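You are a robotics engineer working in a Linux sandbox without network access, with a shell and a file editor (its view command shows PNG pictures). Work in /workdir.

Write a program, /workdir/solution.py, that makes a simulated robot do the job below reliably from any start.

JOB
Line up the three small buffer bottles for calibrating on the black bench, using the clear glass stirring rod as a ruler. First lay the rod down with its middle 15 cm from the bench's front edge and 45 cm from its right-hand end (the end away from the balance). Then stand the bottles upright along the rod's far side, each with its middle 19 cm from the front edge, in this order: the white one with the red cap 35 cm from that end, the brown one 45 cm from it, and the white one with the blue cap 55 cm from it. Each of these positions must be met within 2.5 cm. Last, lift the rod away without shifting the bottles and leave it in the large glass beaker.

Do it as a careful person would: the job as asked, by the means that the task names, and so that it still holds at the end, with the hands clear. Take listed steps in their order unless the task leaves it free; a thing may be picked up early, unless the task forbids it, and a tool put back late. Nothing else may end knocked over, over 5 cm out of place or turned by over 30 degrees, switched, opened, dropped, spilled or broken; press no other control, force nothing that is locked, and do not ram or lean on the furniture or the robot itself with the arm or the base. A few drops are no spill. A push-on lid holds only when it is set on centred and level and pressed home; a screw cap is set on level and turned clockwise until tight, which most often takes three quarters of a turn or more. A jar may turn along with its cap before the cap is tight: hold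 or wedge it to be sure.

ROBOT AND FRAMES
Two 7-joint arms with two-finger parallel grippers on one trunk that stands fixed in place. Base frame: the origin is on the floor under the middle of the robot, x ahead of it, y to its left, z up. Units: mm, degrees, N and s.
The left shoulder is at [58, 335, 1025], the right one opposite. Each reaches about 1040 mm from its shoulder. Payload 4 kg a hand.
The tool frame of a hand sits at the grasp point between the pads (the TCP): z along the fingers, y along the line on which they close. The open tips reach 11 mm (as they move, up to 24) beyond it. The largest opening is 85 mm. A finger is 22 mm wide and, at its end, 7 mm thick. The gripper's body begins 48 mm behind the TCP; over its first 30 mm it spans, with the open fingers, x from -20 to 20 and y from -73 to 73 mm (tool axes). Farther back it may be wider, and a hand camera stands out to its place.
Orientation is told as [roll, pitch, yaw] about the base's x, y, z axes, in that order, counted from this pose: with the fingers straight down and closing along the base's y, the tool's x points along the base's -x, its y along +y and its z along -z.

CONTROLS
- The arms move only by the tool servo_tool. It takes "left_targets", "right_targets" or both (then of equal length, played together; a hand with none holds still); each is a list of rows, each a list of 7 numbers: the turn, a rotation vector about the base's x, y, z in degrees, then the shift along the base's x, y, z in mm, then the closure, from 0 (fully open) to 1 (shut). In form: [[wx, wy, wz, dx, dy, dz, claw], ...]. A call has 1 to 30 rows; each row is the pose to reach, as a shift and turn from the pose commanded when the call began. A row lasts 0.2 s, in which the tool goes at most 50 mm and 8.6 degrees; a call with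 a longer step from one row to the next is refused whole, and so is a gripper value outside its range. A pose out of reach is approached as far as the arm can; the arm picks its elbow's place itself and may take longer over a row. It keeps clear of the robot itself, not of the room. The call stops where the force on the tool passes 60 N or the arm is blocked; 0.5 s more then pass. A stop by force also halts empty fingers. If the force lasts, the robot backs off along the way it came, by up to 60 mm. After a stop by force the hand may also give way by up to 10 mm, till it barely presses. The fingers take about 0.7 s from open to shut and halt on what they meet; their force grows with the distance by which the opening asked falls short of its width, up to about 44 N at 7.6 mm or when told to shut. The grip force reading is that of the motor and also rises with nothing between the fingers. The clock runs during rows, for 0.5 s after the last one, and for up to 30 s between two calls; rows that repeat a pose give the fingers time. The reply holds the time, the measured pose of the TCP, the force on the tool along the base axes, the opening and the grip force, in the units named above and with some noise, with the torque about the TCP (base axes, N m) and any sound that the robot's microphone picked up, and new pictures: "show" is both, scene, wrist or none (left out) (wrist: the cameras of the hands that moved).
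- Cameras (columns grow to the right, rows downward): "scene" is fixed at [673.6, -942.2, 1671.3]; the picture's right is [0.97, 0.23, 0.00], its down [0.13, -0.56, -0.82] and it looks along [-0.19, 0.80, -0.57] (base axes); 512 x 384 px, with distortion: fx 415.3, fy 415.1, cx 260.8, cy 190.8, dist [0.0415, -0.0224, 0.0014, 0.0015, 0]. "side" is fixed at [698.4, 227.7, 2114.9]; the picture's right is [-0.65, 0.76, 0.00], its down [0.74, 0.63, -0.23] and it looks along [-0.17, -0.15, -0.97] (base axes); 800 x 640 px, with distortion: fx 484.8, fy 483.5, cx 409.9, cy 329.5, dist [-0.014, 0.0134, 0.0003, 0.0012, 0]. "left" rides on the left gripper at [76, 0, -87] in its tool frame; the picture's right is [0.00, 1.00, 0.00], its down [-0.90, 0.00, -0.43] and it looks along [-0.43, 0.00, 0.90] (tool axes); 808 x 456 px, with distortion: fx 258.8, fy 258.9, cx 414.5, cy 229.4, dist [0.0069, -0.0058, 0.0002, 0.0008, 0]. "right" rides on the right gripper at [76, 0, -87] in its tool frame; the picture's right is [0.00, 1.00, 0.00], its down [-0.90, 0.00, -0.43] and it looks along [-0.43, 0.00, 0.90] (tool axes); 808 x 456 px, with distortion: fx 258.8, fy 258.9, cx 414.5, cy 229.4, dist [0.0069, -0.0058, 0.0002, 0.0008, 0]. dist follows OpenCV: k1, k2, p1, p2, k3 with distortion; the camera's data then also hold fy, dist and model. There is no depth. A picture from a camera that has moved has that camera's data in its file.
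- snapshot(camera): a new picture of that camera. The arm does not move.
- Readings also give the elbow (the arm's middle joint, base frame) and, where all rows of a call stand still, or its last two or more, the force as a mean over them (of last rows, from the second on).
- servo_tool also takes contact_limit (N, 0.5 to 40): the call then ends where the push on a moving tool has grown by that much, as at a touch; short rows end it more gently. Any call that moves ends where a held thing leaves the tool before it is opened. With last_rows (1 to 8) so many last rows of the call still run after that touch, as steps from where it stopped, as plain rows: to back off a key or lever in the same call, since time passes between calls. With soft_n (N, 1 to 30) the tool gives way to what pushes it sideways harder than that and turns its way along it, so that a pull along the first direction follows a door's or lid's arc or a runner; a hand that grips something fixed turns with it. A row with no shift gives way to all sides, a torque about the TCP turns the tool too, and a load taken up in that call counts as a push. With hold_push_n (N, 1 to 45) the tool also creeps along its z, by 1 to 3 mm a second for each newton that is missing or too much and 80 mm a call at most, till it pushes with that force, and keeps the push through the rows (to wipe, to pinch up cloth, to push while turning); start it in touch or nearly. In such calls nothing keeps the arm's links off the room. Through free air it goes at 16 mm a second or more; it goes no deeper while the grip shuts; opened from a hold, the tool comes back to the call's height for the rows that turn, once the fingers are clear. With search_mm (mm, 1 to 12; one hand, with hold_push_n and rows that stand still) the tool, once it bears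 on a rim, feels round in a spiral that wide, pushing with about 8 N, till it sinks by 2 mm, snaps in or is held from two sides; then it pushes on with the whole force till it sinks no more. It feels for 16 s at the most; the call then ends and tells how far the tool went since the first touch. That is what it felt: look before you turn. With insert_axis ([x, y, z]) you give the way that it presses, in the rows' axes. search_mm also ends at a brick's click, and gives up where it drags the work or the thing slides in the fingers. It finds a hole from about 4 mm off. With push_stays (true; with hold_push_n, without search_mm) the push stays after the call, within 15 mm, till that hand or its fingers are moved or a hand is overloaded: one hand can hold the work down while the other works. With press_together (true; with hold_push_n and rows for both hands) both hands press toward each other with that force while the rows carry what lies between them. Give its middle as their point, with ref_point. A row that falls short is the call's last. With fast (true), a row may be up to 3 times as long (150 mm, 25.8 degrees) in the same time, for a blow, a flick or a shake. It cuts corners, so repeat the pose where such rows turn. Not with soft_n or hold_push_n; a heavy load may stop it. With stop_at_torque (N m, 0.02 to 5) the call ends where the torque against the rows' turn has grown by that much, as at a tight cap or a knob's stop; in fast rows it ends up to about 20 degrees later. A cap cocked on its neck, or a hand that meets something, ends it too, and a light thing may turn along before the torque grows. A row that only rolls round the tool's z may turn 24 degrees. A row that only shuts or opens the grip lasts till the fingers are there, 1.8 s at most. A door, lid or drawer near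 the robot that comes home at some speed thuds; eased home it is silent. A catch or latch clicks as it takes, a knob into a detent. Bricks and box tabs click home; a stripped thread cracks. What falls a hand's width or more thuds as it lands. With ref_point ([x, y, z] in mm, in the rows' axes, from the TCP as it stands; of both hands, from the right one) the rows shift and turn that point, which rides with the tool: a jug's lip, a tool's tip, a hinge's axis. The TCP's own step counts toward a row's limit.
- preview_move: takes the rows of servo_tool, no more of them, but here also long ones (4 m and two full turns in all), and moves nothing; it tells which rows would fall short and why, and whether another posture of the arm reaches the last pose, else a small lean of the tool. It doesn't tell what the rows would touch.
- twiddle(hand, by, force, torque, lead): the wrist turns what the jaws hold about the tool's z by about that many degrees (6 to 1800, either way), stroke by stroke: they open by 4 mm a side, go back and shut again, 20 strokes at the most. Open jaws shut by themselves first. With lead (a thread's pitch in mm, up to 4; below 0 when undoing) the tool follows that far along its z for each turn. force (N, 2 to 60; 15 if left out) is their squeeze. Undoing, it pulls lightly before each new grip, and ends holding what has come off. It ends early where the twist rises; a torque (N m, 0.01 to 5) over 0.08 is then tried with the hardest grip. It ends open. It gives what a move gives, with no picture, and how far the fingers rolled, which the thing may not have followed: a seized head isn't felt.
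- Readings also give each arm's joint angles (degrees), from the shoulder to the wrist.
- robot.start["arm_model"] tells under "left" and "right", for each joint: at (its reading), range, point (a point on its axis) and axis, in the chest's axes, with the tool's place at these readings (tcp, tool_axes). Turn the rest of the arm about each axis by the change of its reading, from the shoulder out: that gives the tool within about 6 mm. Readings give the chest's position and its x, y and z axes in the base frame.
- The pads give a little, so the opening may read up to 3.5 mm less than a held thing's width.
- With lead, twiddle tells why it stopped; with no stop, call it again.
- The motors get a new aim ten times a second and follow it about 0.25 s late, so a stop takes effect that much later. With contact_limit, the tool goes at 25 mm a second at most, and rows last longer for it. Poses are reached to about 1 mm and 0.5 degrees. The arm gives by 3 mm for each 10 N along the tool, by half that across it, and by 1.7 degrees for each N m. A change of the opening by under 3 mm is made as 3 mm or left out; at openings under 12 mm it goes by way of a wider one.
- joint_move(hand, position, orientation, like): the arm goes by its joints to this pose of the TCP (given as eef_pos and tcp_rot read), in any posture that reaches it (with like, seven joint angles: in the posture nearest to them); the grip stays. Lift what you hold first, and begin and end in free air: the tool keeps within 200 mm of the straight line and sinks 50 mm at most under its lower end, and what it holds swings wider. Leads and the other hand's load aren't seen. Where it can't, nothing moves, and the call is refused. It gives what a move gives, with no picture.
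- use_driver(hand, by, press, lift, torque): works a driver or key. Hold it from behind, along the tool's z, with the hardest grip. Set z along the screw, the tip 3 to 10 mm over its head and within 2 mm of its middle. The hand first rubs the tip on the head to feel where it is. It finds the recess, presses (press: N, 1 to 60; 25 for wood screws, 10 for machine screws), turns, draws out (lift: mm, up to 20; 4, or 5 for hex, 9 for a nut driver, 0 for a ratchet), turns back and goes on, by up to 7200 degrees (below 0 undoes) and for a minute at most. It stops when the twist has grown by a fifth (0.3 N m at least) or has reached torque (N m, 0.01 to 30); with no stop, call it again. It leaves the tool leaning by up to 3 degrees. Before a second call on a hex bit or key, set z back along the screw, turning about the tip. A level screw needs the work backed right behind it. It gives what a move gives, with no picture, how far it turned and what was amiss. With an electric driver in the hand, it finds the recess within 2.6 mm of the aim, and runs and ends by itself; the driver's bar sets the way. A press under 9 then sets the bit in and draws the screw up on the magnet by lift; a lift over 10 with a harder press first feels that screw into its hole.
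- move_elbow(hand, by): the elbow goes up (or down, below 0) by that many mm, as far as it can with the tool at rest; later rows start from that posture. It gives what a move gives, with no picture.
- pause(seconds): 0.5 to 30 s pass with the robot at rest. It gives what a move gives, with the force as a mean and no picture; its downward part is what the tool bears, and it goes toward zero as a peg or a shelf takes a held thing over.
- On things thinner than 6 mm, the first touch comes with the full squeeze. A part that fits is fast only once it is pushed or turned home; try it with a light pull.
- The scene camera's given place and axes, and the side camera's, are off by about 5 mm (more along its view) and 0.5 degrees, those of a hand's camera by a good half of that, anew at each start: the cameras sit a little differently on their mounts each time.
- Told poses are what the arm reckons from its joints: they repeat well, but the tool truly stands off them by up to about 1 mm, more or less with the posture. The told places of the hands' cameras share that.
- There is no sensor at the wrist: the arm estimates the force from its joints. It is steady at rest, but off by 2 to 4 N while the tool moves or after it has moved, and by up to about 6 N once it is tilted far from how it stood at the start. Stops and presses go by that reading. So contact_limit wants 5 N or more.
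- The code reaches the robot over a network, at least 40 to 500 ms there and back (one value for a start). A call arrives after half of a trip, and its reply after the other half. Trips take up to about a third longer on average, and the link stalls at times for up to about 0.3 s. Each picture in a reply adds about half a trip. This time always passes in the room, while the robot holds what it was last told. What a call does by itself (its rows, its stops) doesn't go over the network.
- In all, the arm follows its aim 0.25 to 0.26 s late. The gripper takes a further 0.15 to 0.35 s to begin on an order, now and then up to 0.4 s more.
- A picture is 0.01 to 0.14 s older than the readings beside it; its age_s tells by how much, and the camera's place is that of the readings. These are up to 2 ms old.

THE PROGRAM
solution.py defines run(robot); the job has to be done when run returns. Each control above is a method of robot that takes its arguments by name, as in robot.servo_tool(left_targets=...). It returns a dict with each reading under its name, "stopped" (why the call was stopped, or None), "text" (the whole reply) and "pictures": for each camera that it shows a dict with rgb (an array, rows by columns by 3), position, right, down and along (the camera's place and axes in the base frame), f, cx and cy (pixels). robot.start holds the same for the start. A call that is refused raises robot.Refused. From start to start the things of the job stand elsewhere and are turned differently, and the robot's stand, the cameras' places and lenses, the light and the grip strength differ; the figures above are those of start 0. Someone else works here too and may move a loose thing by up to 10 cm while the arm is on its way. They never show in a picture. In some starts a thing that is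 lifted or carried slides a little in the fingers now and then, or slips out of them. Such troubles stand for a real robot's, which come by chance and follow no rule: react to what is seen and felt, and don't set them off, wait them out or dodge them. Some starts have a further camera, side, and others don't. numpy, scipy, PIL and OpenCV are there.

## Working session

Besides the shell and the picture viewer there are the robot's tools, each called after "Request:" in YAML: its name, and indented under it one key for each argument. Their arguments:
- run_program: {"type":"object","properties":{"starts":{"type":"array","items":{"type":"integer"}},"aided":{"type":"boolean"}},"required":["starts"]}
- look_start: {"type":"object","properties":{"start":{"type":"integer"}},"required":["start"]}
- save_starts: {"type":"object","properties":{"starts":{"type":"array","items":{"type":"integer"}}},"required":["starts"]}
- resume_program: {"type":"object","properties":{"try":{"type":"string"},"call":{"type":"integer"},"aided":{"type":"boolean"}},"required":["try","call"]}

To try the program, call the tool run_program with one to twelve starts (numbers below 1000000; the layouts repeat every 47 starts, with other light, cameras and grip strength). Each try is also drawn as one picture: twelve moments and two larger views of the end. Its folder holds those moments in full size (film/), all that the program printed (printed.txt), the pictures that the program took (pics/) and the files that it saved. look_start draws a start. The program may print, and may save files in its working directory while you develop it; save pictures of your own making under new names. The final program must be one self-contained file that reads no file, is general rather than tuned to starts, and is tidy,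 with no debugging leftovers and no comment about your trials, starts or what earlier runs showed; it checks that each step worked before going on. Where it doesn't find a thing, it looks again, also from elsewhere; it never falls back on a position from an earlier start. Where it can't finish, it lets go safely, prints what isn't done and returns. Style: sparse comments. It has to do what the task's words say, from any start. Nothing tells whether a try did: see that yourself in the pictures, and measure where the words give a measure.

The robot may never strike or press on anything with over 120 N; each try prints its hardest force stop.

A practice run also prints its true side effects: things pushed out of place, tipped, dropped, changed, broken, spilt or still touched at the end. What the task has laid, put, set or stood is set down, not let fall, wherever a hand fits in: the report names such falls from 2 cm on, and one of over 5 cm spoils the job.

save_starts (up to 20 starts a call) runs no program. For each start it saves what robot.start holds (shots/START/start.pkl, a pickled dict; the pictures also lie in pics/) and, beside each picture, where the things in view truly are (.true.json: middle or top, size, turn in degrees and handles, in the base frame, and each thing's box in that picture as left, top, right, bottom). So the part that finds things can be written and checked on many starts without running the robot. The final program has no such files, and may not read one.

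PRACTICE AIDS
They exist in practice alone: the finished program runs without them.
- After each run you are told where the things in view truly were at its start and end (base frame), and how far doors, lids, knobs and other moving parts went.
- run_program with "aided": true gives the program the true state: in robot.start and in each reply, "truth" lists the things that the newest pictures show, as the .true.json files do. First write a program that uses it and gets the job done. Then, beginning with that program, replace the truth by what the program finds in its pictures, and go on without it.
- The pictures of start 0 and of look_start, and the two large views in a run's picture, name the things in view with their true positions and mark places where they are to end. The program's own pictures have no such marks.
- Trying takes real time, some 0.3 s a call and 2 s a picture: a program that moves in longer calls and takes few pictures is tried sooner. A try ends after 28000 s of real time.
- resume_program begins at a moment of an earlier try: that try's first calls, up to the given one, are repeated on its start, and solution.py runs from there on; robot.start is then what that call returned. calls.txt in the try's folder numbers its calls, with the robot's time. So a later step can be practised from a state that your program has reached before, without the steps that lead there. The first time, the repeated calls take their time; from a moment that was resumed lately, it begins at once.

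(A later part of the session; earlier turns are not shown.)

Request:
run_program:
  starts: [59,60,61,62,63,64,65,66,67,68,69,70]
  aided: true

```text
start 59: the program ran to its end; ended at 469 s after 223 calls; force stops 0; side effects: none; picture: runs/013_start59/film.png
truly, at the start (base frame, mm): stirring rod middle [710.0, -177.0, 838.0], turned 90.0 degrees; balance bench top top [810.0, 50.0, 835.0], turned 0.0 degrees; acid buffer bottle middle [881.0, -208.0, 900.0], turned 122.0 degrees; neutral buffer bottle middle [903.0, -70.0, 900.0], turned -97.0 degrees; alkaline buffer bottle middle [873.0, 128.0, 900.0], turned 137.0 degrees; large beaker middle [858.0, 362.0, 908.0], turned 18.0 degrees
truly, at the end (base frame, mm): stirring rod middle [729.0, 3.0, 838.0], turned 90.0 degrees; balance bench top top [810.0, 50.0, 835.0], turned 0.0 degrees; acid buffer bottle middle [779.0, -96.0, 900.0], turned 133.0 degrees; neutral buffer bottle middle [778.0, 6.0, 900.0], turned -103.0 degrees; alkaline buffer bottle middle [873.0, 128.0, 900.0], turned 137.0 degrees; large beaker middle [858.0, 362.0, 908.0], turned 18.0 degrees; bench balance tare key middle [753.0, 571.0, 939.0], slid to -0.0 (shut 0.0, open 2.0)
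truly, parts that move: bench balance tare key slides from 0 (shut) to 2 (open) mm: -0 at the start, -0 to -0 on the way, -0 at the end; spares drawer slides from 0 (shut) to 350 (open) mm: 0 at the start, 0 to 0 on the way, 0 at the end
Trying again: the blue bottle is not where it was
Trying again: the blue bottle is not where it was
Trying again: the blue bottle is not where it was
Trying again: the blue bottle is not where it was
Trying again: the blue bottle is not where it was
Trying again: the blue bottle is not where it was
Trying again: the blue bottle is not where it was
Trying again: the blue bottle is not where it was
Trying again: the blue bottle is not where it was
Trying again: the blue bottle is not where it was
Trying again: the blue bottle is not where it was
Trying again: the blue bottle is not where it was
Not done: standing the blue bottle in its place
Not done: leaving the rod in the beaker

start 60: the program ran to its end; ended at 451 s after 246 calls; force stops 0; side effects: none; picture: runs/013_start60/film.png
truly, at the start (base frame, mm): stirring rod middle [848.0, -197.0, 838.0], turned 90.0 degrees; balance bench top top [810.0, 50.0, 835.0], turned 0.0 degrees; acid buffer bottle middle [909.0, -204.0, 900.0], turned 17.0 degrees; neutral buffer bottle middle [930.0, -97.0, 900.0], turned -146.0 degrees; alkaline buffer bottle middle [893.0, 117.0, 900.0], turned 132.0 degrees; large beaker middle [790.0, 346.0, 908.0], turned 137.0 degrees
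truly, at the end (base frame, mm): stirring rod middle [732.0, 1.0, 838.0], turned 90.0 degrees; balance bench top top [810.0, 50.0, 835.0], turned 0.0 degrees; acid buffer bottle middle [779.0, -95.0, 900.0], turned -3.0 degrees; neutral buffer bottle middle [778.0, 6.0, 900.0], turned -151.0 degrees; alkaline buffer bottle middle [893.0, 117.0, 900.0], turned 132.0 degrees; large beaker middle [790.0, 346.0, 908.0], turned 137.0 degrees; bench balance tare key middle [753.0, 571.0, 939.0], slid to -0.0 (shut 0.0, open 2.0)
truly, parts that move: bench balance tare key slides from 0 (shut) to 2 (open) mm: -0 at the start, -0 to -0 on the way, -0 at the end; spares drawer slides from 0 (shut) to 350 (open) mm: 0 at the start, 0 to 0 on the way, 0 at the end
Trying again: the blue bottle is not where it was
Trying again: the blue bottle is not where it was
Trying again: the blue bottle is not where it was
Trying again: the blue bottle is not where it was
Trying again: the blue bottle is not where it was
Trying again: the blue bottle is not where it was
Trying again: the blue bottle is not where it was
Trying again: the blue bottle is not where it was
Trying again: the blue bottle is not where it was
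Trying again: the blue bottle is not where it was
Trying again: the blue bottle is not where it was
Trying again: the blue bottle is not where it was
Not done: standing the blue bottle in its place
Not done: leaving the rod in the beaker

start 61: the program ran to its end; ended at 280 s after 127 calls; force stops 0; side effects: none; picture: runs/013_start61/film.png
truly, at the start (base frame, mm): stirring rod middle [749.0, -170.0, 838.0], turned 90.0 degrees; balance bench top top [760.0, 100.0, 835.0], turned 0.0 degrees; acid buffer bottle middle [859.0, -175.0, 900.0], turned 160.0 degrees; neutral buffer bottle middle [860.0, -50.0, 900.0], turned 0.0 degrees; alkaline buffer bottle middle [878.0, 154.0, 900.0], turned 56.0 degrees; large beaker middle [667.0, 455.0, 908.0], turned 135.0 degrees
truly, at the end (base frame, mm): stirring rod middle [665.0, 477.0, 943.0], turned 90.0 degrees; balance bench top top [760.0, 100.0, 835.0], turned 0.0 degrees; acid buffer bottle middle [725.0, -47.0, 900.0], turned 172.0 degrees; neutral buffer bottle middle [727.0, 52.0, 900.0], turned -5.0 degrees; alkaline buffer bottle middle [723.0, 153.0, 900.0], turned 53.0 degrees; large beaker middle [667.0, 455.0, 908.0], turned 135.0 degrees; bench balance tare key middle [703.0, 621.0, 939.0], slid to -0.0 (shut 0.0, open 2.0)
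truly, parts that move: bench balance tare key slides from 0 (shut) to 2 (open) mm: -0 at the start, -0 to -0 on the way, -0 at the end; spares drawer slides from 0 (shut) to 350 (open) mm: 0 at the start, 0 to 0 on the way, 0 at the end; weighing drawer slides from 0 (shut) to 350 (open) mm: 0 at the start, 0 to 0 on the way, 0 at the end

start 62: the program ran to its end; ended at 311 s after 145 calls; force stops 0; side effects: none; picture: runs/013_start62/film.png
truly, at the start (base frame, mm): stirring rod middle [803.0, -228.0, 838.0], turned 90.0 degrees; balance bench top top [760.0, 50.0, 835.0], turned 0.0 degrees; acid buffer bottle middle [850.0, -250.0, 900.0], turned 0.0 degrees; neutral buffer bottle middle [869.0, -128.0, 900.0], turned -21.0 degrees; alkaline buffer bottle middle [832.0, 112.0, 900.0], turned -155.0 degrees; large beaker middle [771.0, 345.0, 908.0], turned 84.0 degrees
truly, at the end (base frame, mm): stirring rod middle [785.0, 363.0, 943.0], turned 59.0 degrees; balance bench top top [760.0, 50.0, 835.0], turned 0.0 degrees; acid buffer bottle middle [726.0, -99.0, 900.0], turned 14.0 degrees; neutral buffer bottle middle [726.0, -1.0, 900.0], turned -9.0 degrees; alkaline buffer bottle middle [726.0, 100.0, 900.0], turned -137.0 degrees; large beaker middle [771.0, 345.0, 908.0], turned 84.0 degrees; bench balance tare key middle [703.0, 571.0, 939.0], slid to -0.0 (shut 0.0, open 2.0)
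truly, parts that move: bench balance tare key slides from 0 (shut) to 2 (open) mm: -0 at the start, -0 to -0 on the way, -0 at the end; spares drawer slides from 0 (shut) to 350 (open) mm: 0 at the start, 0 to 0 on the way, 0 at the end
Trying again: the rod is not where it was

start 63: the program ran to its end; ended at 276 s after 127 calls; force stops 0; side effects: none; picture: runs/013_start63/film.png
truly, at the start (base frame, mm): stirring rod middle [708.0, -256.0, 838.0], turned 90.0 degrees; balance bench top top [760.0, 0.0, 835.0], turned 0.0 degrees; acid buffer bottle middle [865.0, -223.0, 900.0], turned -170.0 degrees; neutral buffer bottle middle [860.0, -132.0, 900.0], turned -106.0 degrees; alkaline buffer bottle middle [879.0, 212.0, 900.0], turned 150.0 degrees; large beaker middle [606.0, 322.0, 908.0], turned -74.0 degrees
truly, at the end (base frame, mm): stirring rod middle [605.0, 344.0, 943.0], turned 89.0 degrees; balance bench top top [760.0, 0.0, 835.0], turned 0.0 degrees; acid buffer bottle middle [726.0, -150.0, 900.0], turned -163.0 degrees; neutral buffer bottle middle [724.0, -50.0, 900.0], turned -97.0 degrees; alkaline buffer bottle middle [726.0, 50.0, 900.0], turned 166.0 degrees; large beaker middle [606.0, 322.0, 908.0], turned -75.0 degrees; bench balance tare key middle [703.0, 521.0, 939.0], slid to -0.0 (shut 0.0, open 2.0)
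truly, parts that move: bench balance tare key slides from 0 (shut) to 2 (open) mm: -0 at the start, -0 to -0 on the way, -0 at the end; spares drawer slides from 0 (shut) to 350 (open) mm: 0 at the start, 0 to 0 on the way, 0 at the end; weighing drawer slides from 0 (shut) to 350 (open) mm: 0 at the start, 0 to 0 on the way, 0 at the end

start 64: the program ran to its end; ended at 409 s after 210 calls; force stops 0; side effects: none; picture: runs/013_start64/film.png
truly, at the start (base frame, mm): stirring rod middle [755.0, -215.0, 838.0], turned 90.0 degrees; balance bench top top [810.0, 50.0, 835.0], turned 0.0 degrees; acid buffer bottle middle [917.0, -259.0, 900.0], turned -2.0 degrees; neutral buffer bottle middle [911.0, -117.0, 900.0], turned 100.0 degrees; alkaline buffer bottle middle [898.0, 95.0, 900.0], turned 57.0 degrees; large beaker middle [809.0, 346.0, 908.0], turned 120.0 degrees
truly, at the end (base frame, mm): stirring rod middle [824.0, 362.0, 943.0], turned 44.0 degrees; balance bench top top [810.0, 50.0, 835.0], turned 0.0 degrees; acid buffer bottle middle [774.0, -98.0, 900.0], turned -19.0 degrees; neutral buffer bottle middle [774.0, 3.0, 900.0], turned 95.0 degrees; alkaline buffer bottle middle [774.0, 101.0, 900.0], turned 70.0 degrees; large beaker middle [809.0, 346.0, 908.0], turned 120.0 degrees; bench balance tare key middle [753.0, 571.0, 939.0], slid to -0.0 (shut 0.0, open 2.0)
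truly, parts that move: bench balance tare key slides from 0 (shut) to 2 (open) mm: -0 at the start, -0 to -0 on the way, -0 at the end; spares drawer slides from 0 (shut) to 350 (open) mm: 0 at the start, 0 to 0 on the way, 0 at the end; weighing drawer slides from 0 (shut) to 350 (open) mm: 0 at the start, 0 to 0 on the way, 0 at the end
Trying again: the blue bottle is not where it was
Trying again: the blue bottle is not where it was
Trying again: the blue bottle is not where it was
Trying again: the blue bottle is not where it was
Trying again: the blue bottle is not where it was
Trying again: the blue bottle is not where it was

start 65: the program ran to its end; ended at 428 s after 224 calls; force stops 0; side effects: glass rod was dragged, not carried; picture: runs/013_start65/film.png
truly, at the start (base frame, mm): stirring rod middle [817.0, -200.0, 838.0], turned 90.0 degrees; balance bench top top [810.0, 100.0, 835.0], turned 0.0 degrees; acid buffer bottle middle [906.0, -216.0, 900.0], turned 153.0 degrees; neutral buffer bottle middle [923.0, -73.0, 900.0], turned -63.0 degrees; alkaline buffer bottle middle [909.0, 278.0, 900.0], turned 172.0 degrees; large beaker middle [880.0, 433.0, 908.0], turned 88.0 degrees
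truly, at the end (base frame, mm): stirring rod middle [858.0, -137.0, 839.0], turned 90.0 degrees; balance bench top top [810.0, 100.0, 835.0], turned 0.0 degrees; acid buffer bottle middle [777.0, -46.0, 900.0], turned 151.0 degrees; neutral buffer bottle middle [777.0, 52.0, 900.0], turned -66.0 degrees; alkaline buffer bottle middle [909.0, 278.0, 900.0], turned 172.0 degrees; large beaker middle [880.0, 433.0, 908.0], turned 88.0 degrees
truly, parts that move: bench balance tare key slides from 0 (shut) to 2 (open) mm: -0 at the start, -0 to -0 on the way, -0 at the end; spares drawer slides from 0 (shut) to 350 (open) mm: 0 at the start, 0 to 0 on the way, 0 at the end
Trying again: the rod is not where it was
Trying again: the blue bottle is not where it was
Trying again: the blue bottle is not where it was
Trying again: the blue bottle is not where it was
Trying again: the blue bottle is not where it was
Trying again: the blue bottle is not where it was
Trying again: the blue bottle is not where it was
Trying again: the blue bottle is not where it was
Trying again: the blue bottle is not where it was
Trying again: the blue bottle is not where it was
Trying again: the blue bottle is not where it was
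Trying again: the blue bottle is not where it was
Trying again: the blue bottle is not where it was
Not done: laying the rod down as a ruler
Not done: standing the blue bottle in its place
Not done: leaving the rod in the beaker

start 66: the program ran to its end; ended at 447 s after 246 calls; force stops 0; side effects: none; picture: runs/013_start66/film.png
truly, at the start (base frame, mm): stirring rod middle [709.0, -268.0, 838.0], turned 90.0 degrees; balance bench top top [760.0, 50.0, 835.0], turned 0.0 degrees; acid buffer bottle middle [856.0, -260.0, 900.0], turned 146.0 degrees; neutral buffer bottle middle [879.0, -133.0, 900.0], turned -60.0 degrees; alkaline buffer bottle middle [867.0, 221.0, 900.0], turned 99.0 degrees; large beaker middle [916.0, 375.0, 908.0], turned -161.0 degrees
truly, at the end (base frame, mm): stirring rod middle [675.0, 1.0, 838.0], turned 90.0 degrees; balance bench top top [760.0, 50.0, 835.0], turned 0.0 degrees; acid buffer bottle middle [725.0, -97.0, 900.0], turned 161.0 degrees; neutral buffer bottle middle [726.0, 3.0, 900.0], turned -47.0 degrees; alkaline buffer bottle middle [867.0, 221.0, 900.0], turned 99.0 degrees; large beaker middle [916.0, 375.0, 908.0], turned -161.0 degrees; bench balance tare key middle [703.0, 571.0, 939.0], slid to -0.0 (shut 0.0, open 2.0)
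truly, parts that move: bench balance tare key slides from 0 (shut) to 2 (open) mm: -0 at the start, -0 to -0 on the way, -0 at the end; spares drawer slides from 0 (shut) to 350 (open) mm: 0 at the start, 0 to 0 on the way, 0 at the end
Trying again: the blue bottle is not where it was
Trying again: the blue bottle is not where it was
Trying again: the blue bottle is not where it was
Trying again: the blue bottle is not where it was
Trying again: the blue bottle is not where it was
Trying again: the blue bottle is not where it was
Trying again: the blue bottle is not where it was
Trying again: the blue bottle is not where it was
Trying again: the blue bottle is not where it was
Trying again: the blue bottle is not where it was
Trying again: the blue bottle is not where it was
Trying again: the blue bottle is not where it was
Not done: standing the blue bottle in its place
Not done: leaving the rod in the beaker

start 67: the program ran to its end; ended at 468 s after 250 calls; force stops 0; side effects: none; picture: runs/013_start67/film.png
truly, at the start (base frame, mm): stirring rod middle [712.0, -163.0, 838.0], turned 90.0 degrees; balance bench top top [760.0, 100.0, 835.0], turned 0.0 degrees; acid buffer bottle middle [840.0, -141.0, 900.0], turned -91.0 degrees; neutral buffer bottle middle [860.0, -50.0, 900.0], turned 0.0 degrees; alkaline buffer bottle middle [835.0, 139.0, 900.0], turned 62.0 degrees; large beaker middle [823.0, 333.0, 908.0], turned -28.0 degrees
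truly, at the end (base frame, mm): stirring rod middle [677.0, 51.0, 838.0], turned 90.0 degrees; balance bench top top [760.0, 100.0, 835.0], turned 0.0 degrees; acid buffer bottle middle [726.0, -49.0, 900.0], turned -82.0 degrees; neutral buffer bottle middle [726.0, 52.0, 900.0], turned 1.0 degrees; alkaline buffer bottle middle [835.0, 139.0, 900.0], turned 62.0 degrees; large beaker middle [823.0, 333.0, 908.0], turned -28.0 degrees
truly, parts that move: bench balance tare key slides from 0 (shut) to 2 (open) mm: -0 at the start, -0 to -0 on the way, -0 at the end; spares drawer slides from 0 (shut) to 350 (open) mm: 0 at the start, 0 to 0 on the way, 0 at the end
Trying again: stopped in row 6 (right hand): the held thing left the tool; the commanded pose is now the measured one
Trying again: stopped in row 6 (right hand): the held thing left the tool; the commanded pose is now the measured one
Trying again: the blue bottle is not where it was
Trying again: the blue bottle is not where it was
Trying again: the blue bottle is not where it was
Trying again: the blue bottle is not where it was
Trying again: the blue bottle is not where it was
Trying again: the blue bottle is not where it was
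Trying again: the blue bottle is not where it was
Trying again: the blue bottle is not where it was
Trying again: the blue bottle is not where it was
Trying again: the blue bottle is not where it was
Not done: standing the blue bottle in its place
Not done: leaving the rod in the beaker

start 68: the program ran to its end; ended at 410 s after 222 calls; force stops 0; side effects: none; picture: runs/013_start68/film.png
truly, at the start (base frame, mm): stirring rod middle [824.0, -223.0, 838.0], turned 90.0 degrees; balance bench top top [810.0, 50.0, 835.0], turned 0.0 degrees; acid buffer bottle middle [886.0, -222.0, 900.0], turned 37.0 degrees; neutral buffer bottle middle [909.0, -135.0, 900.0], turned 82.0 degrees; alkaline buffer bottle middle [879.0, 166.0, 900.0], turned 97.0 degrees; large beaker middle [790.0, 358.0, 908.0], turned 98.0 degrees
truly, at the end (base frame, mm): stirring rod middle [725.0, -2.0, 838.0], turned 90.0 degrees; balance bench top top [810.0, 50.0, 835.0], turned 0.0 degrees; acid buffer bottle middle [772.0, -100.0, 900.0], turned 33.0 degrees; neutral buffer bottle middle [775.0, -2.0, 900.0], turned 79.0 degrees; alkaline buffer bottle middle [879.0, 166.0, 900.0], turned 97.0 degrees; large beaker middle [790.0, 358.0, 908.0], turned 98.0 degrees; bench balance tare key middle [753.0, 571.0, 939.0], slid to -0.0 (shut 0.0, open 2.0)
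truly, parts that move: bench balance tare key slides from 0 (shut) to 2 (open) mm: -0 at the start, -0 to -0 on the way, -0 at the end; spares drawer slides from 0 (shut) to 350 (open) mm: 0 at the start, 0 to 0 on the way, 0 at the end
Trying again: the blue bottle is not where it was
Trying again: the blue bottle is not where it was
Trying again: the blue bottle is not where it was
Trying again: the blue bottle is not where it was
Trying again: the blue bottle is not where it was
Trying again: the blue bottle is not where it was
Trying again: the blue bottle is not where it was
Trying again: the blue bottle is not where it was
Trying again: the blue bottle is not where it was
Trying again: the blue bottle is not where it was
Trying again: the blue bottle is not where it was
Trying again: the blue bottle is not where it was
Not done: standing the blue bottle in its place
Not done: leaving the rod in the beaker

start 69: the program ran to its end; ended at 370 s after 163 calls; force stops 0; side effects: none; picture: runs/013_start69/film.png
truly, at the start (base frame, mm): stirring rod middle [713.0, -238.0, 838.0], turned 90.0 degrees; balance bench top top [760.0, 50.0, 835.0], turned 0.0 degrees; acid buffer bottle middle [839.0, -232.0, 900.0], turned 149.0 degrees; neutral buffer bottle middle [851.0, -142.0, 900.0], turned 167.0 degrees; alkaline buffer bottle middle [834.0, 72.0, 900.0], turned 31.0 degrees; large beaker middle [814.0, 417.0, 908.0], turned 100.0 degrees
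truly, at the end (base frame, mm): stirring rod middle [822.0, 438.0, 943.0], turned 62.0 degrees; balance bench top top [760.0, 50.0, 835.0], turned 0.0 degrees; acid buffer bottle middle [724.0, -99.0, 900.0], turned 161.0 degrees; neutral buffer bottle middle [726.0, 3.0, 900.0], turned -179.0 degrees; alkaline buffer bottle middle [727.0, 100.0, 900.0], turned 51.0 degrees; large beaker middle [814.0, 417.0, 908.0], turned 100.0 degrees; bench balance tare key middle [703.0, 571.0, 939.0], slid to -0.0 (shut 0.0, open 2.0)
truly, parts that move: bench balance tare key slides from 0 (shut) to 2 (open) mm: -0 at the start, -0 to -0 on the way, -0 at the end
Trying again: the blue bottle is not where it was
Trying again: stopped in row 5 (left hand): the held thing left the tool; the commanded pose is now the measured one

start 70: the program ran to its end; ended at 255 s after 125 calls; force stops 0; side effects: none; picture: runs/013_start70/film.png
truly, at the start (base frame, mm): stirring rod middle [671.0, -236.0, 838.0], turned 90.0 degrees; balance bench top top [760.0, 50.0, 835.0], turned 0.0 degrees; acid buffer bottle middle [845.0, -269.0, 900.0], turned 43.0 degrees; neutral buffer bottle middle [860.0, -100.0, 900.0], turned 0.0 degrees; alkaline buffer bottle middle [821.0, 76.0, 900.0], turned 28.0 degrees; large beaker middle [648.0, 386.0, 908.0], turned -51.0 degrees
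truly, at the end (base frame, mm): stirring rod middle [650.0, 363.0, 943.0], turned 101.0 degrees; balance bench top top [760.0, 50.0, 835.0], turned 0.0 degrees; acid buffer bottle middle [730.0, -97.0, 900.0], turned 58.0 degrees; neutral buffer bottle middle [730.0, 3.0, 900.0], turned 11.0 degrees; alkaline buffer bottle middle [730.0, 104.0, 900.0], turned 48.0 degrees; large beaker middle [648.0, 386.0, 908.0], turned -51.0 degrees; bench balance tare key middle [703.0, 571.0, 939.0], slid to -0.0 (shut 0.0, open 2.0)
truly, parts that move: bench balance tare key slides from 0 (shut) to 2 (open) mm: -0 at the start, -0 to -0 on the way, -0 at the end; spares drawer slides from 0 (shut) to 350 (open) mm: 0 at the start, 0 to 0 on the way, 0 at the end; weighing drawer slides from 0 (shut) to 350 (open) mm: 0 at the start, 0 to 0 on the way, 0 at the end
```

```bash
cd /workdir; wc -l src/*.py; cat src/a_head.py src/b_view.py
```

```text
  132 src/a_head.py
  212 src/b_find.py
   87 src/b_view.py
  310 src/c_plan.py
   80 src/d_arm.py
  257 src/e_job.py
 1078 total
"""Line up three buffer bottles along a glass rod, then leave the rod in the beaker.

Units are mm and degrees, in the robot's base frame. Places on the bench are given as
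(from the front edge, from the right-hand end).
"""
from collections import namedtuple
from functools import lru_cache, partial
from itertools import product

import cv2
import numpy as np
from scipy.spatial.transform import Rotation

ROD_PLACE = (150.0, 450.0)
BOTTLE_PLACES = {"red": (190.0, 350.0), "brown": (190.0, 450.0), "blue": (190.0, 550.0)}
FINGER_ROOM = 10.0  # the rod goes this much nearer the edge, to let a finger in beside the bottles
CLOSE_ENOUGH = 12.0
RESTING_SLANT = 25

ROD_LENGTH, ROD_RADIUS = 250.0, 3.5
BOTTLE_RADIUS, BODY_HEIGHT, SHOULDER_HEIGHT = 28.0, 88.0, 106.0
CAP_RADIUS = {"red": 17.5, "brown": 20.0, "blue": 17.5}
CAP_FOOT, BOTTLE_HEIGHT = 114.0, 133.0
BEAKER_RADIUS, BEAKER_HEIGHT, BEAKER_FLOOR = 54.0, 146.0, 4.0
BENCH_DEPTH, WORK_LENGTH = 580.0, 980.0
BALANCE = ((120, 960, 0), (480, 1260, 172))
KEEP_OUT = (BALANCE,
            ((325, -30, 470), (700, 2000, 1500)),  # the wall shelf
            ((BENCH_DEPTH, -30, 0), (700, 2000, 1500)))  # the wall

SHOULDERS = {"left": np.array([58.0, 335.0, 1025.0]), "right": np.array([58.0, -335.0, 1025.0])}
UPPER_ARM, FOREARM, WRIST_TO_TCP, REACH = 422.0, 316.0, 309.5, 733.0
FULL_GAP, ROD_GAP, CAP_GAP = 85.3, 20.0, 60.0
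LOOKOUTS = ((580, 230, 1190), (680, 380, 1140), (480, 400, 1190), (490, 180, 1190), (700, 180, 1140))

X, Y, Z = np.eye(3)
Pose = namedtuple("Pose", "p R")
Rod = namedtuple("Rod", "middle axis")
Bottle = namedtuple("Bottle", "foot axis")


class Setback(Exception):
    """A step did not work; it can be tried again after a new look."""


# ---------------------------------------------------------------- geometry

def unit(v):
    return v / np.linalg.norm(v, axis=-1, keepdims=True)


def flat(v):
    return v * (1.0, 1.0, 0.0)


def apart(a, b):
    return float(np.linalg.norm(flat(a - b)))


def heading(v):
    return float(np.degrees(np.arctan2(v[1], v[0])))


def level(azimuth):
    angle = np.radians(azimuth)
    return np.stack([np.cos(angle), np.sin(angle), 0 * angle], -1)


def turn(axis, degrees):
    return Rotation.from_rotvec(np.radians(degrees) * axis).as_matrix()


def turn_between(R0, R1):
    return Rotation.from_matrix(R1 @ R0.T).as_rotvec(degrees=True)


def aim(azimuth, tilt):
    """Fingers tilted from straight down towards azimuth, with the camera on top."""
    ahead, s, c = level(azimuth), np.sin(np.radians(tilt)), np.cos(np.radians(tilt))
    x, z = c * ahead + s * Z, s * ahead - c * Z
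    return np.column_stack([x, np.cross(z, x), z])


def shifted(pose, by):
    return Pose(pose.p + by, pose.R)


def to_base(pose, points):
    return pose.p + points @ pose.R.T


def to_tool(pose, points):
    return (points - pose.p) @ pose.R


def between(a, b, step, degrees, ease=False):
    """Poses on the way from a to b, b included."""
    w = turn_between(a.R, b.R)
    n = max(np.linalg.norm(b.p - a.p) / step, np.linalg.norm(w) / degrees, 1.0)
    if ease and n > 1:
        n = int(np.ceil(n)) + 1
        shares = np.cumsum(np.r_[0.5, np.ones(n - 2), 0.5]) / (n - 1)
    else:
        shares = np.linspace(0, 1, int(np.ceil(n)) + 1)[1:]
    turns = Rotation.from_rotvec(np.outer(shares, w), degrees=True).as_matrix()
    return [Pose(a.p + s * (b.p - a.p), T @ a.R) for s, T in zip(shares, turns)]


def rod_points(rod, count=26):
    return rod.middle + np.outer(np.linspace(-0.5, 0.5, count) * ROD_LENGTH, rod.axis)


class Bench:
    """The bench top, with its origin at the front right-hand corner."""

    def __init__(self, corner, inward):
        self.corner, self.inward, self.along = corner, inward, np.cross(Z, inward)
        self.axes = np.array([self.inward, self.along, Z])

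    @property
    def height(self):
        return self.corner[2]

    def point(self, depth, length, height=0.0):
        return self.corner + np.array([depth, length, height]) @ self.axes

    def local(self, points):
        return (points - self.corner) @ self.axes.T

    def under_balance(self, points):
        local = self.local(points)[..., :2]
        return ((local > np.subtract(BALANCE[0][:2], 15)) & (local < BALANCE[1][:2])).all(-1)


# ---------------------------------------------------------------- pictures

def blur(image, sigma):
    return cv2.GaussianBlur(image, (0, 0), sigma)


def grid(origin, a, b, span_a, span_b, pitch):
    """Points on a plane: rows step along a, columns along b."""
    s, t = (np.arange(lo, hi + pitch / 2, pitch) for lo, hi in (span_a, span_b))
    return origin + s[:, None, None] * a + t[None, :, None] * b


def ramp(values, lo, hi):
    return np.clip((values - lo) / (hi - lo), 0, 1)


def peak(scores):
    return np.unravel_index(np.nanargmax(scores), scores.shape)


def camera_pose(picture):
    return Pose(np.array(picture["position"]), np.column_stack([picture[k] for k in ("right", "down", "along")]))


class View:
    """A hand camera's picture; mount is the camera's told pose in the tool frame."""

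    def __init__(self, picture, mount, correction, gap):
        self.picture, told = picture, camera_pose(picture)
        R = told.R @ mount.R.T
        self.tool = Pose(told.p - R @ mount.p, R)
        self.camera = shifted(told, R @ correction)
        rgb = blur(picture["rgb"].astype(np.float32), 0.6) + 4
        self.rgb = rgb / np.median(rgb / rgb.mean(2, keepdims=True), axis=(0, 1))
        self.shade = np.log(self.rgb.mean(2))
        self.free = 1 - self.silhouette([to_base(self.tool, part) for part in finger_parts(round(gap))], 4)
        slope = sum(cv2.Sobel(np.log(self.rgb), -1, *way, scale=1 / 8) ** 2 for way in ((0, 1), (1, 0))).mean(2)
        self.edges = self.free * slope / (slope + 9 * np.median(slope))

    def project(self, points):
        x, y, z = np.moveaxis(to_tool(self.camera, points), -1, 0)
        x, y = (np.clip(c / np.maximum(z, 1e-3), -2.2, 2.2) for c in (x, y))
        k1, k2, p1, p2, k3 = self.picture.get("dist", np.zeros(5))
        r2 = x * x + y * y
        capped = np.minimum(r2, 3.5)
        gain = 1 + capped * (k1 + capped * (k2 + capped * k3))
        u = x * gain + 2 * p1 * x * y + p2 * (r2 + 2 * x * x)
        v = y * gain + 2 * p2 * x * y + p1 * (r2 + 2 * y * y)
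        f = self.picture["f"]
        return np.stack([u * f + self.picture["cx"], v * self.picture.get("fy", f) + self.picture["cy"]], -1)

    def sample(self, points, *images):
        """Each image's values where the points (rows by columns by 3) appear; 0 outside it."""
        pixels = self.project(points).astype(np.float32)
        return [cv2.remap(image, pixels, None, cv2.INTER_LINEAR) for image in images]

    def detail(self, points):
        """How densely the pixels cover a level plane at the points; 1 within 400 mm below the camera."""
        away = self.camera.p - points
        return np.minimum(400 ** 2 * np.abs(away[..., 2]) / np.linalg.norm(away, axis=-1) ** 3, 1).astype(np.float32)

    def silhouette(self, solids, margin=0):
        """1 where any of the convex solids, each given by its points, appears."""
        mask = np.zeros(self.shade.shape, np.uint8)
        for points in solids:
            cv2.fillConvexPoly(mask, cv2.convexHull(np.round(self.project(points)).astype(np.int32)), 1)
        return cv2.dilate(mask, np.ones((2 * margin + 1,) * 2, np.uint8)).astype(np.float32)

    def clear_of(self, solids):
        return self.free * (1 - self.silhouette(solids, 2))


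def mount_error(view, mount):
    """How far the camera sits off its told place, by where the shut finger pads appear; or None."""
    tip, pitch, slack = 21.7, 0.25, 14
    model = grid(11 * X, Z, Y, (tip - 26, tip + 7), (-11, 11), pitch)
    y, z = np.abs(model[..., 1]), model[..., 2]
    pattern = np.select([z > tip, y < 0.6, y < 6.2, z > tip - 10.2], [0.75, 0.3, 1.0, 0.75], 0.0)
    field = grid(11 * X, Z, Y, (tip - 26 - slack, tip + 7 + slack), (-11 - slack, 11 + slack), pitch)
    seen, = view.sample(to_base(view.tool, field), view.shade)
    match = cv2.matchTemplate(seen, blur(pattern.astype(np.float32), 1.5), cv2.TM_CCOEFF_NORMED)
    dz, dy = np.array(peak(match)) * pitch - slack
    pad, offset = 11 * X + (tip - 8) * Z, dz * Z + dy * Y
    sight = unit(pad - mount.p)
    return (offset @ sight) * sight - offset if match.max() > 0.7 else None
```

```bash
cd /workdir; cat src/b_find.py
```

```text
# ---------------------------------------------------------------- finding things

def find_bench_height(views):
    """The height at which two views of the mottled top agree, or None."""
    heights, scores = np.arange(650.0, 1000.0, 3.0), []
    for height in heights:
        patch = grid(height * Z, X, Y, (600, 920), (-160, 160), 3.0)
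        shades = [view.sample(patch, view.shade)[0] for view in views]
        a, b = (np.clip(blur(shade, 1) - blur(shade, 6), -0.1, 0.1) for shade in shades)
        scores.append(cv2.matchTemplate(a, b[3:-3], cv2.TM_CCOEFF_NORMED).max())
    LOG.append(("height", max(scores)))  #DEV
    return heights[np.argmax(scores)] if max(scores) > 0.3 else None


def edge_points(view, height, inward, across, span, extent):
    """Where the light floor gives way to the dark top, going inward."""
    points = grid(height * Z, inward, across, span, extent, 1.5)
    light, free = view.sample(points, np.exp(view.shade), view.free)

    def mean(image, lo, hi):
        return np.mean([np.roll(image, -k, 0) for k in range(lo, hi + 1)], 0)

    step = mean(light, -2, -1) - mean(light, 1, 2)
    darker = mean(light, -4, -2) > 1.5 * np.maximum(mean(light, 2, 4), mean(light, 20, 45))
    step *= darker & (mean(free, -4, 4) > 0.99)
    step[:4] = step[-45:] = 0
    rows, columns = step.argmax(0), np.arange(step.shape[1])
    return points[rows, columns][step[rows, columns] > 0]


def fit_edge(points, inward, across):
    """A point on the straight edge that most of the points lie on and its inward normal, or None."""
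    best = points[:0]
    for angle in np.arange(-15, 15.1, 0.5):
        depths = points @ turn(Z, angle) @ inward
        best = max([best, *(points[np.abs(depths - d) < 3] for d in depths[::20])], key=len)
    if len(best) < 60:
        return None
    slope = np.polyfit(best @ across, best @ inward, 1)[0]
    return best.mean(0), unit(inward - slope * across)


def find_bench(views, height):
    """The bench from its front edge and its right-hand end, or None."""
    fronts = [edge_points(view, height, X, Y, (400, 800), view.camera.p[1] + np.array([-330, 330])) for view in views]
    ends = [edge_points(view, height, Y, X, (-750, -150), (450, 950)) for view in views if view.camera.p[1] < 0]
    front, end = fit_edge(np.vstack(fronts), X, Y), fit_edge(np.vstack(ends), Y, X)
    if front is None or end is None:
        return None
    (on_front, inward), on_end = front, end[0]
    return Bench(on_end - ((on_end - on_front) @ inward) * inward, inward)


def search_area(bench, pitch, near=None, reach=0.0):
    """Places on the bench top: all of the working part, or those within reach of a place."""
    if near is None:
        return grid(bench.corner, bench.inward, bench.along, (-60, BENCH_DEPTH + 40), (-60, WORK_LENGTH + 60), pitch)
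    return grid(flat(near) + bench.height * Z, bench.inward, bench.along, (-reach, reach), (-reach, reach), pitch)


def spread(image, kernel):
    return cv2.filter2D(image.astype(np.float32), -1, kernel.astype(np.float32), borderType=cv2.BORDER_CONSTANT)


def offsets(radius, pitch):
    ticks = np.arange(-int(radius / pitch) - 3, int(radius / pitch) + 4) * pitch
    return ticks[:, None] + 1j * ticks


def circle_fit(views, places, circles, width=1.2):
    """For each place, how well level circles (height, radius) round it follow the edges that are seen."""
    pitch = np.linalg.norm(places[0, 1] - places[0, 0])
    total = seen = 0
    for view, (height, radius) in product(views, circles):
        points = places + height * Z
        shade, edges, free = view.sample(points, view.shade, view.edges, view.free)
        weight = view.detail(points)
        grain = weight * edges * np.exp(2j * np.arctan2(cv2.Sobel(shade, -1, 1, 0), cv2.Sobel(shade, -1, 0, 1)))
        out = offsets(radius + 2 * width, pitch)
        ring = np.exp(-0.5 * ((np.abs(out) - radius) / max(width, 0.7 * pitch)) ** 2)
        radial = ring / ring.sum() * np.exp(2j * np.angle(out))
        total = total + spread(grain.real, radial.real) + spread(grain.imag, radial.imag)
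        seen = seen + spread(weight * free, ring / ring.sum())
    return total / np.maximum(seen, 0.8 * len(circles))


def disc_fit(views, places, discs):
    """For each place, how far level discs (height, radius, an image for each view) round it are filled."""
    pitch = np.linalg.norm(places[0, 1] - places[0, 0])
    total = seen = 0
    for (k, view), (height, radius, images) in product(enumerate(views), discs):
        points = places + height * Z
        image, free = view.sample(points, images[k], view.free)
        disc = ramp(np.abs(offsets(radius, pitch)), radius + pitch / 2, radius - pitch / 2)
        weight = free * view.detail(points)
        total = total + spread(weight * image, disc / disc.sum())
        seen = seen + spread(weight, disc / disc.sum())
    return np.maximum(total, 0) / np.maximum(seen, 0.4 * len(discs))


def lightness(view, bench):
    """Each pixel's log brightness over that of the bare bench."""
    shade, free = view.sample(search_area(bench, 10.0)[8:-8, 8:-8], view.shade, view.free)
    return view.shade - np.float32(np.percentile(shade[free > 0.9], 40))


def bottle_colours(view, bench, name):
    """How much each pixel looks like the bottle's cap, its shoulder and its body."""
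    light = lightness(view, bench)
    red, blue = (np.log(view.rgb[..., k] / view.rgb[..., 1]) for k in (0, 2))
    white = ramp(light, 0.65, 1.0)
    if name == "brown":
        brown = ramp(red, 0.12, 0.35) * ramp(blue, -0.06, -0.18) * ramp(light, 0.7, 0.3)
        black = ramp(light, 0.1, -0.35)
        glass = np.maximum(brown, 0.5 * black)
        return black * (1 - 0.5 * brown), glass, np.maximum(glass, 0.8 * white)
    caps = {"red": ramp(red, 0.55, 0.95) * ramp(blue, -0.45, -0.3) * ramp(light, -0.3, 0.1),
            "blue": ramp(blue - red, 0.7, 1.3)}
    body = np.maximum.reduce([white, *caps.values()])
    return caps[name], body, body


def find_bottle(views, bench, name, near=None):
    """The bottle where it stands, anywhere or close to near; or None."""
    cap, shoulder, body = zip(*(bottle_colours(view, bench, name) for view in views))
    top = [(BOTTLE_HEIGHT, CAP_RADIUS[name]), (CAP_FOOT, CAP_RADIUS[name])]
    parts = ([(*disc, cap) for disc in top],
             [(BODY_HEIGHT, BOTTLE_RADIUS - 2, shoulder)],
             [(height, BOTTLE_RADIUS - 2, body) for height in (4, 45)])
    enough = 0.45 if name == "brown" and near is not None else 0.7  # from above, its black cap hides it
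    for pitch in (2.5, 0.6) if near is None else (0.6,):
        places = search_area(bench, pitch, near, 50)
        filled = np.prod([disc_fit(views, places, discs) for discs in parts], 0) ** (1 / 3)
        outline = circle_fit(views, places, [top[0], *top, (BODY_HEIGHT, BOTTLE_RADIUS)])
        best = peak((filled + outline) * ~bench.under_balance(places))
        near = places[best]
    LOG.append((name, filled[best], outline[best]))  #DEV
    return Bottle(near, Z) if filled[best] > enough and outline[best] > 0.17 else None


def find_beaker(views, bench, near=None):
    """The middle of the beaker's foot, anywhere or within a hand's length of near; or None."""
    places = search_area(bench, 1.5, near, 180)
    scores = (2 * circle_fit(views, places, [(BEAKER_HEIGHT, BEAKER_RADIUS + 1)], 1.4)
              + circle_fit(views, places, [(BEAKER_FLOOR, BEAKER_RADIUS - 3)], 1.4)) / 3
    LOG.append(("beaker", scores.max(), second(scores, 20)))  #DEV
    return places[peak(scores)] if scores.max() > 0.22 else None


def ridge(middle, one_side, other_side):
    """How much a strip looks like the rod, which is a little lighter than what lies beside it."""
    return np.clip(middle - np.maximum(one_side, other_side), -0.05, 0.2) - 0.03


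def find_lying_rod(views, bench, solids, guess=None):
    """The rod where it lies, anywhere or about as guessed; or None. The solids may hide it."""
    clear = [view.clear_of(solids) for view in views]
    lights = [lightness(view, bench) for view in views]

    def best_line(middle, reach, pitch, azimuths, pull=0.0):
        points = search_area(bench, pitch, middle, reach) + ROD_RADIUS * Z
        depth, length, _ = np.moveaxis(bench.local(points), -1, 0)
        on_top = (depth > 2) & (depth < BENCH_DEPTH) & (length > 2)
        band, flank, centre = 2 * int(2.5 / pitch) + 1, round(6.5 / pitch), (len(points) - 1) / 2
        planes = []
        for view, light, mask in zip(views, lights, clear):
            light, free = view.sample(points, light, mask)
            unglared = ramp(blur(light, 8 / pitch), 1.1, 0.6)
            planes.append(np.dstack([light, (free > 0.99) * on_top * unglared * view.detail(points)]))
        away = pull * np.linalg.norm(flat(points - middle), axis=-1)
        best = -np.inf, None
        for azimuth in azimuths:
            warp = cv2.getRotationMatrix2D((centre, centre), azimuth - heading(bench.along), 1.0)
            total = 0
            for plane in planes:
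                turned = cv2.warpAffine(plane, warp, away.shape, flags=cv2.WARP_INVERSE_MAP | cv2.INTER_LINEAR)
                light = cv2.blur(turned[..., 0], (int(8 / pitch) | 1, band))
                weight = cv2.erode(turned[..., 1], np.ones((2 * flank + band, 1)))
                total = total + weight * ridge(light, np.roll(light, flank, 0), np.roll(light, -flank, 0))
            scores = cv2.blur(total, (int(ROD_LENGTH / pitch) | 1, 1), borderType=cv2.BORDER_CONSTANT) - away
            row, column = peak(scores)
            if scores[row, column] > best[0]:
                along, inward = (warp @ (column, row, 1) - centre) * pitch
                place = points.mean((0, 1)) + inward * bench.inward + along * bench.along
                best = scores[row, column], Rod(place, level(azimuth))
        return best

    if guess is None:
        guess = best_line(bench.point(BENCH_DEPTH / 2, WORK_LENGTH / 2), 570, 2.0, np.arange(0, 180, 2))[1]
    score, rod = best_line(guess.middle, 160, 0.5, heading(guess.axis) + np.arange(-3, 3.1, 0.25), pull=1e-4)
    LOG.append(("rod", score))  #DEV
    return rod if score > 0.035 else None


def rod_stands_in(views, beaker, solids):
    """Whether a rod is seen leaning in the beaker and standing out of it."""
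    ways = np.array(list(product(range(0, 360, 3), range(-48, 49, 4))), float)
    feet = beaker + (BEAKER_RADIUS - 8) * level(ways[:, 0]) + (BEAKER_FLOOR + ROD_RADIUS) * Z
    rests = beaker - (BEAKER_RADIUS - 4) * level(ways.sum(1)) + BEAKER_HEIGHT * Z
    axes = unit(rests - feet)[:, None]
    points = feet[:, None] + np.linspace(0.45, 0.98, 40)[:, None] * ROD_LENGTH * axes
    best = 0.0
    for view in views:
        side = unit(np.cross(axes, points - view.camera.p))
        clear = view.clear_of(solids)
        strips = [view.sample(points + off * side, view.shade, clear) for off in (-1.5, 1.5, -7, 7)]
        (a, b, left, right), free = [s[0] for s in strips], np.min([s[1] for s in strips], 0)
        best = max(best, (free * ridge((a + b) / 2, left, right)).mean(1).max())
    LOG.append(("stands", best))  #DEV
    return best > 0.06
```

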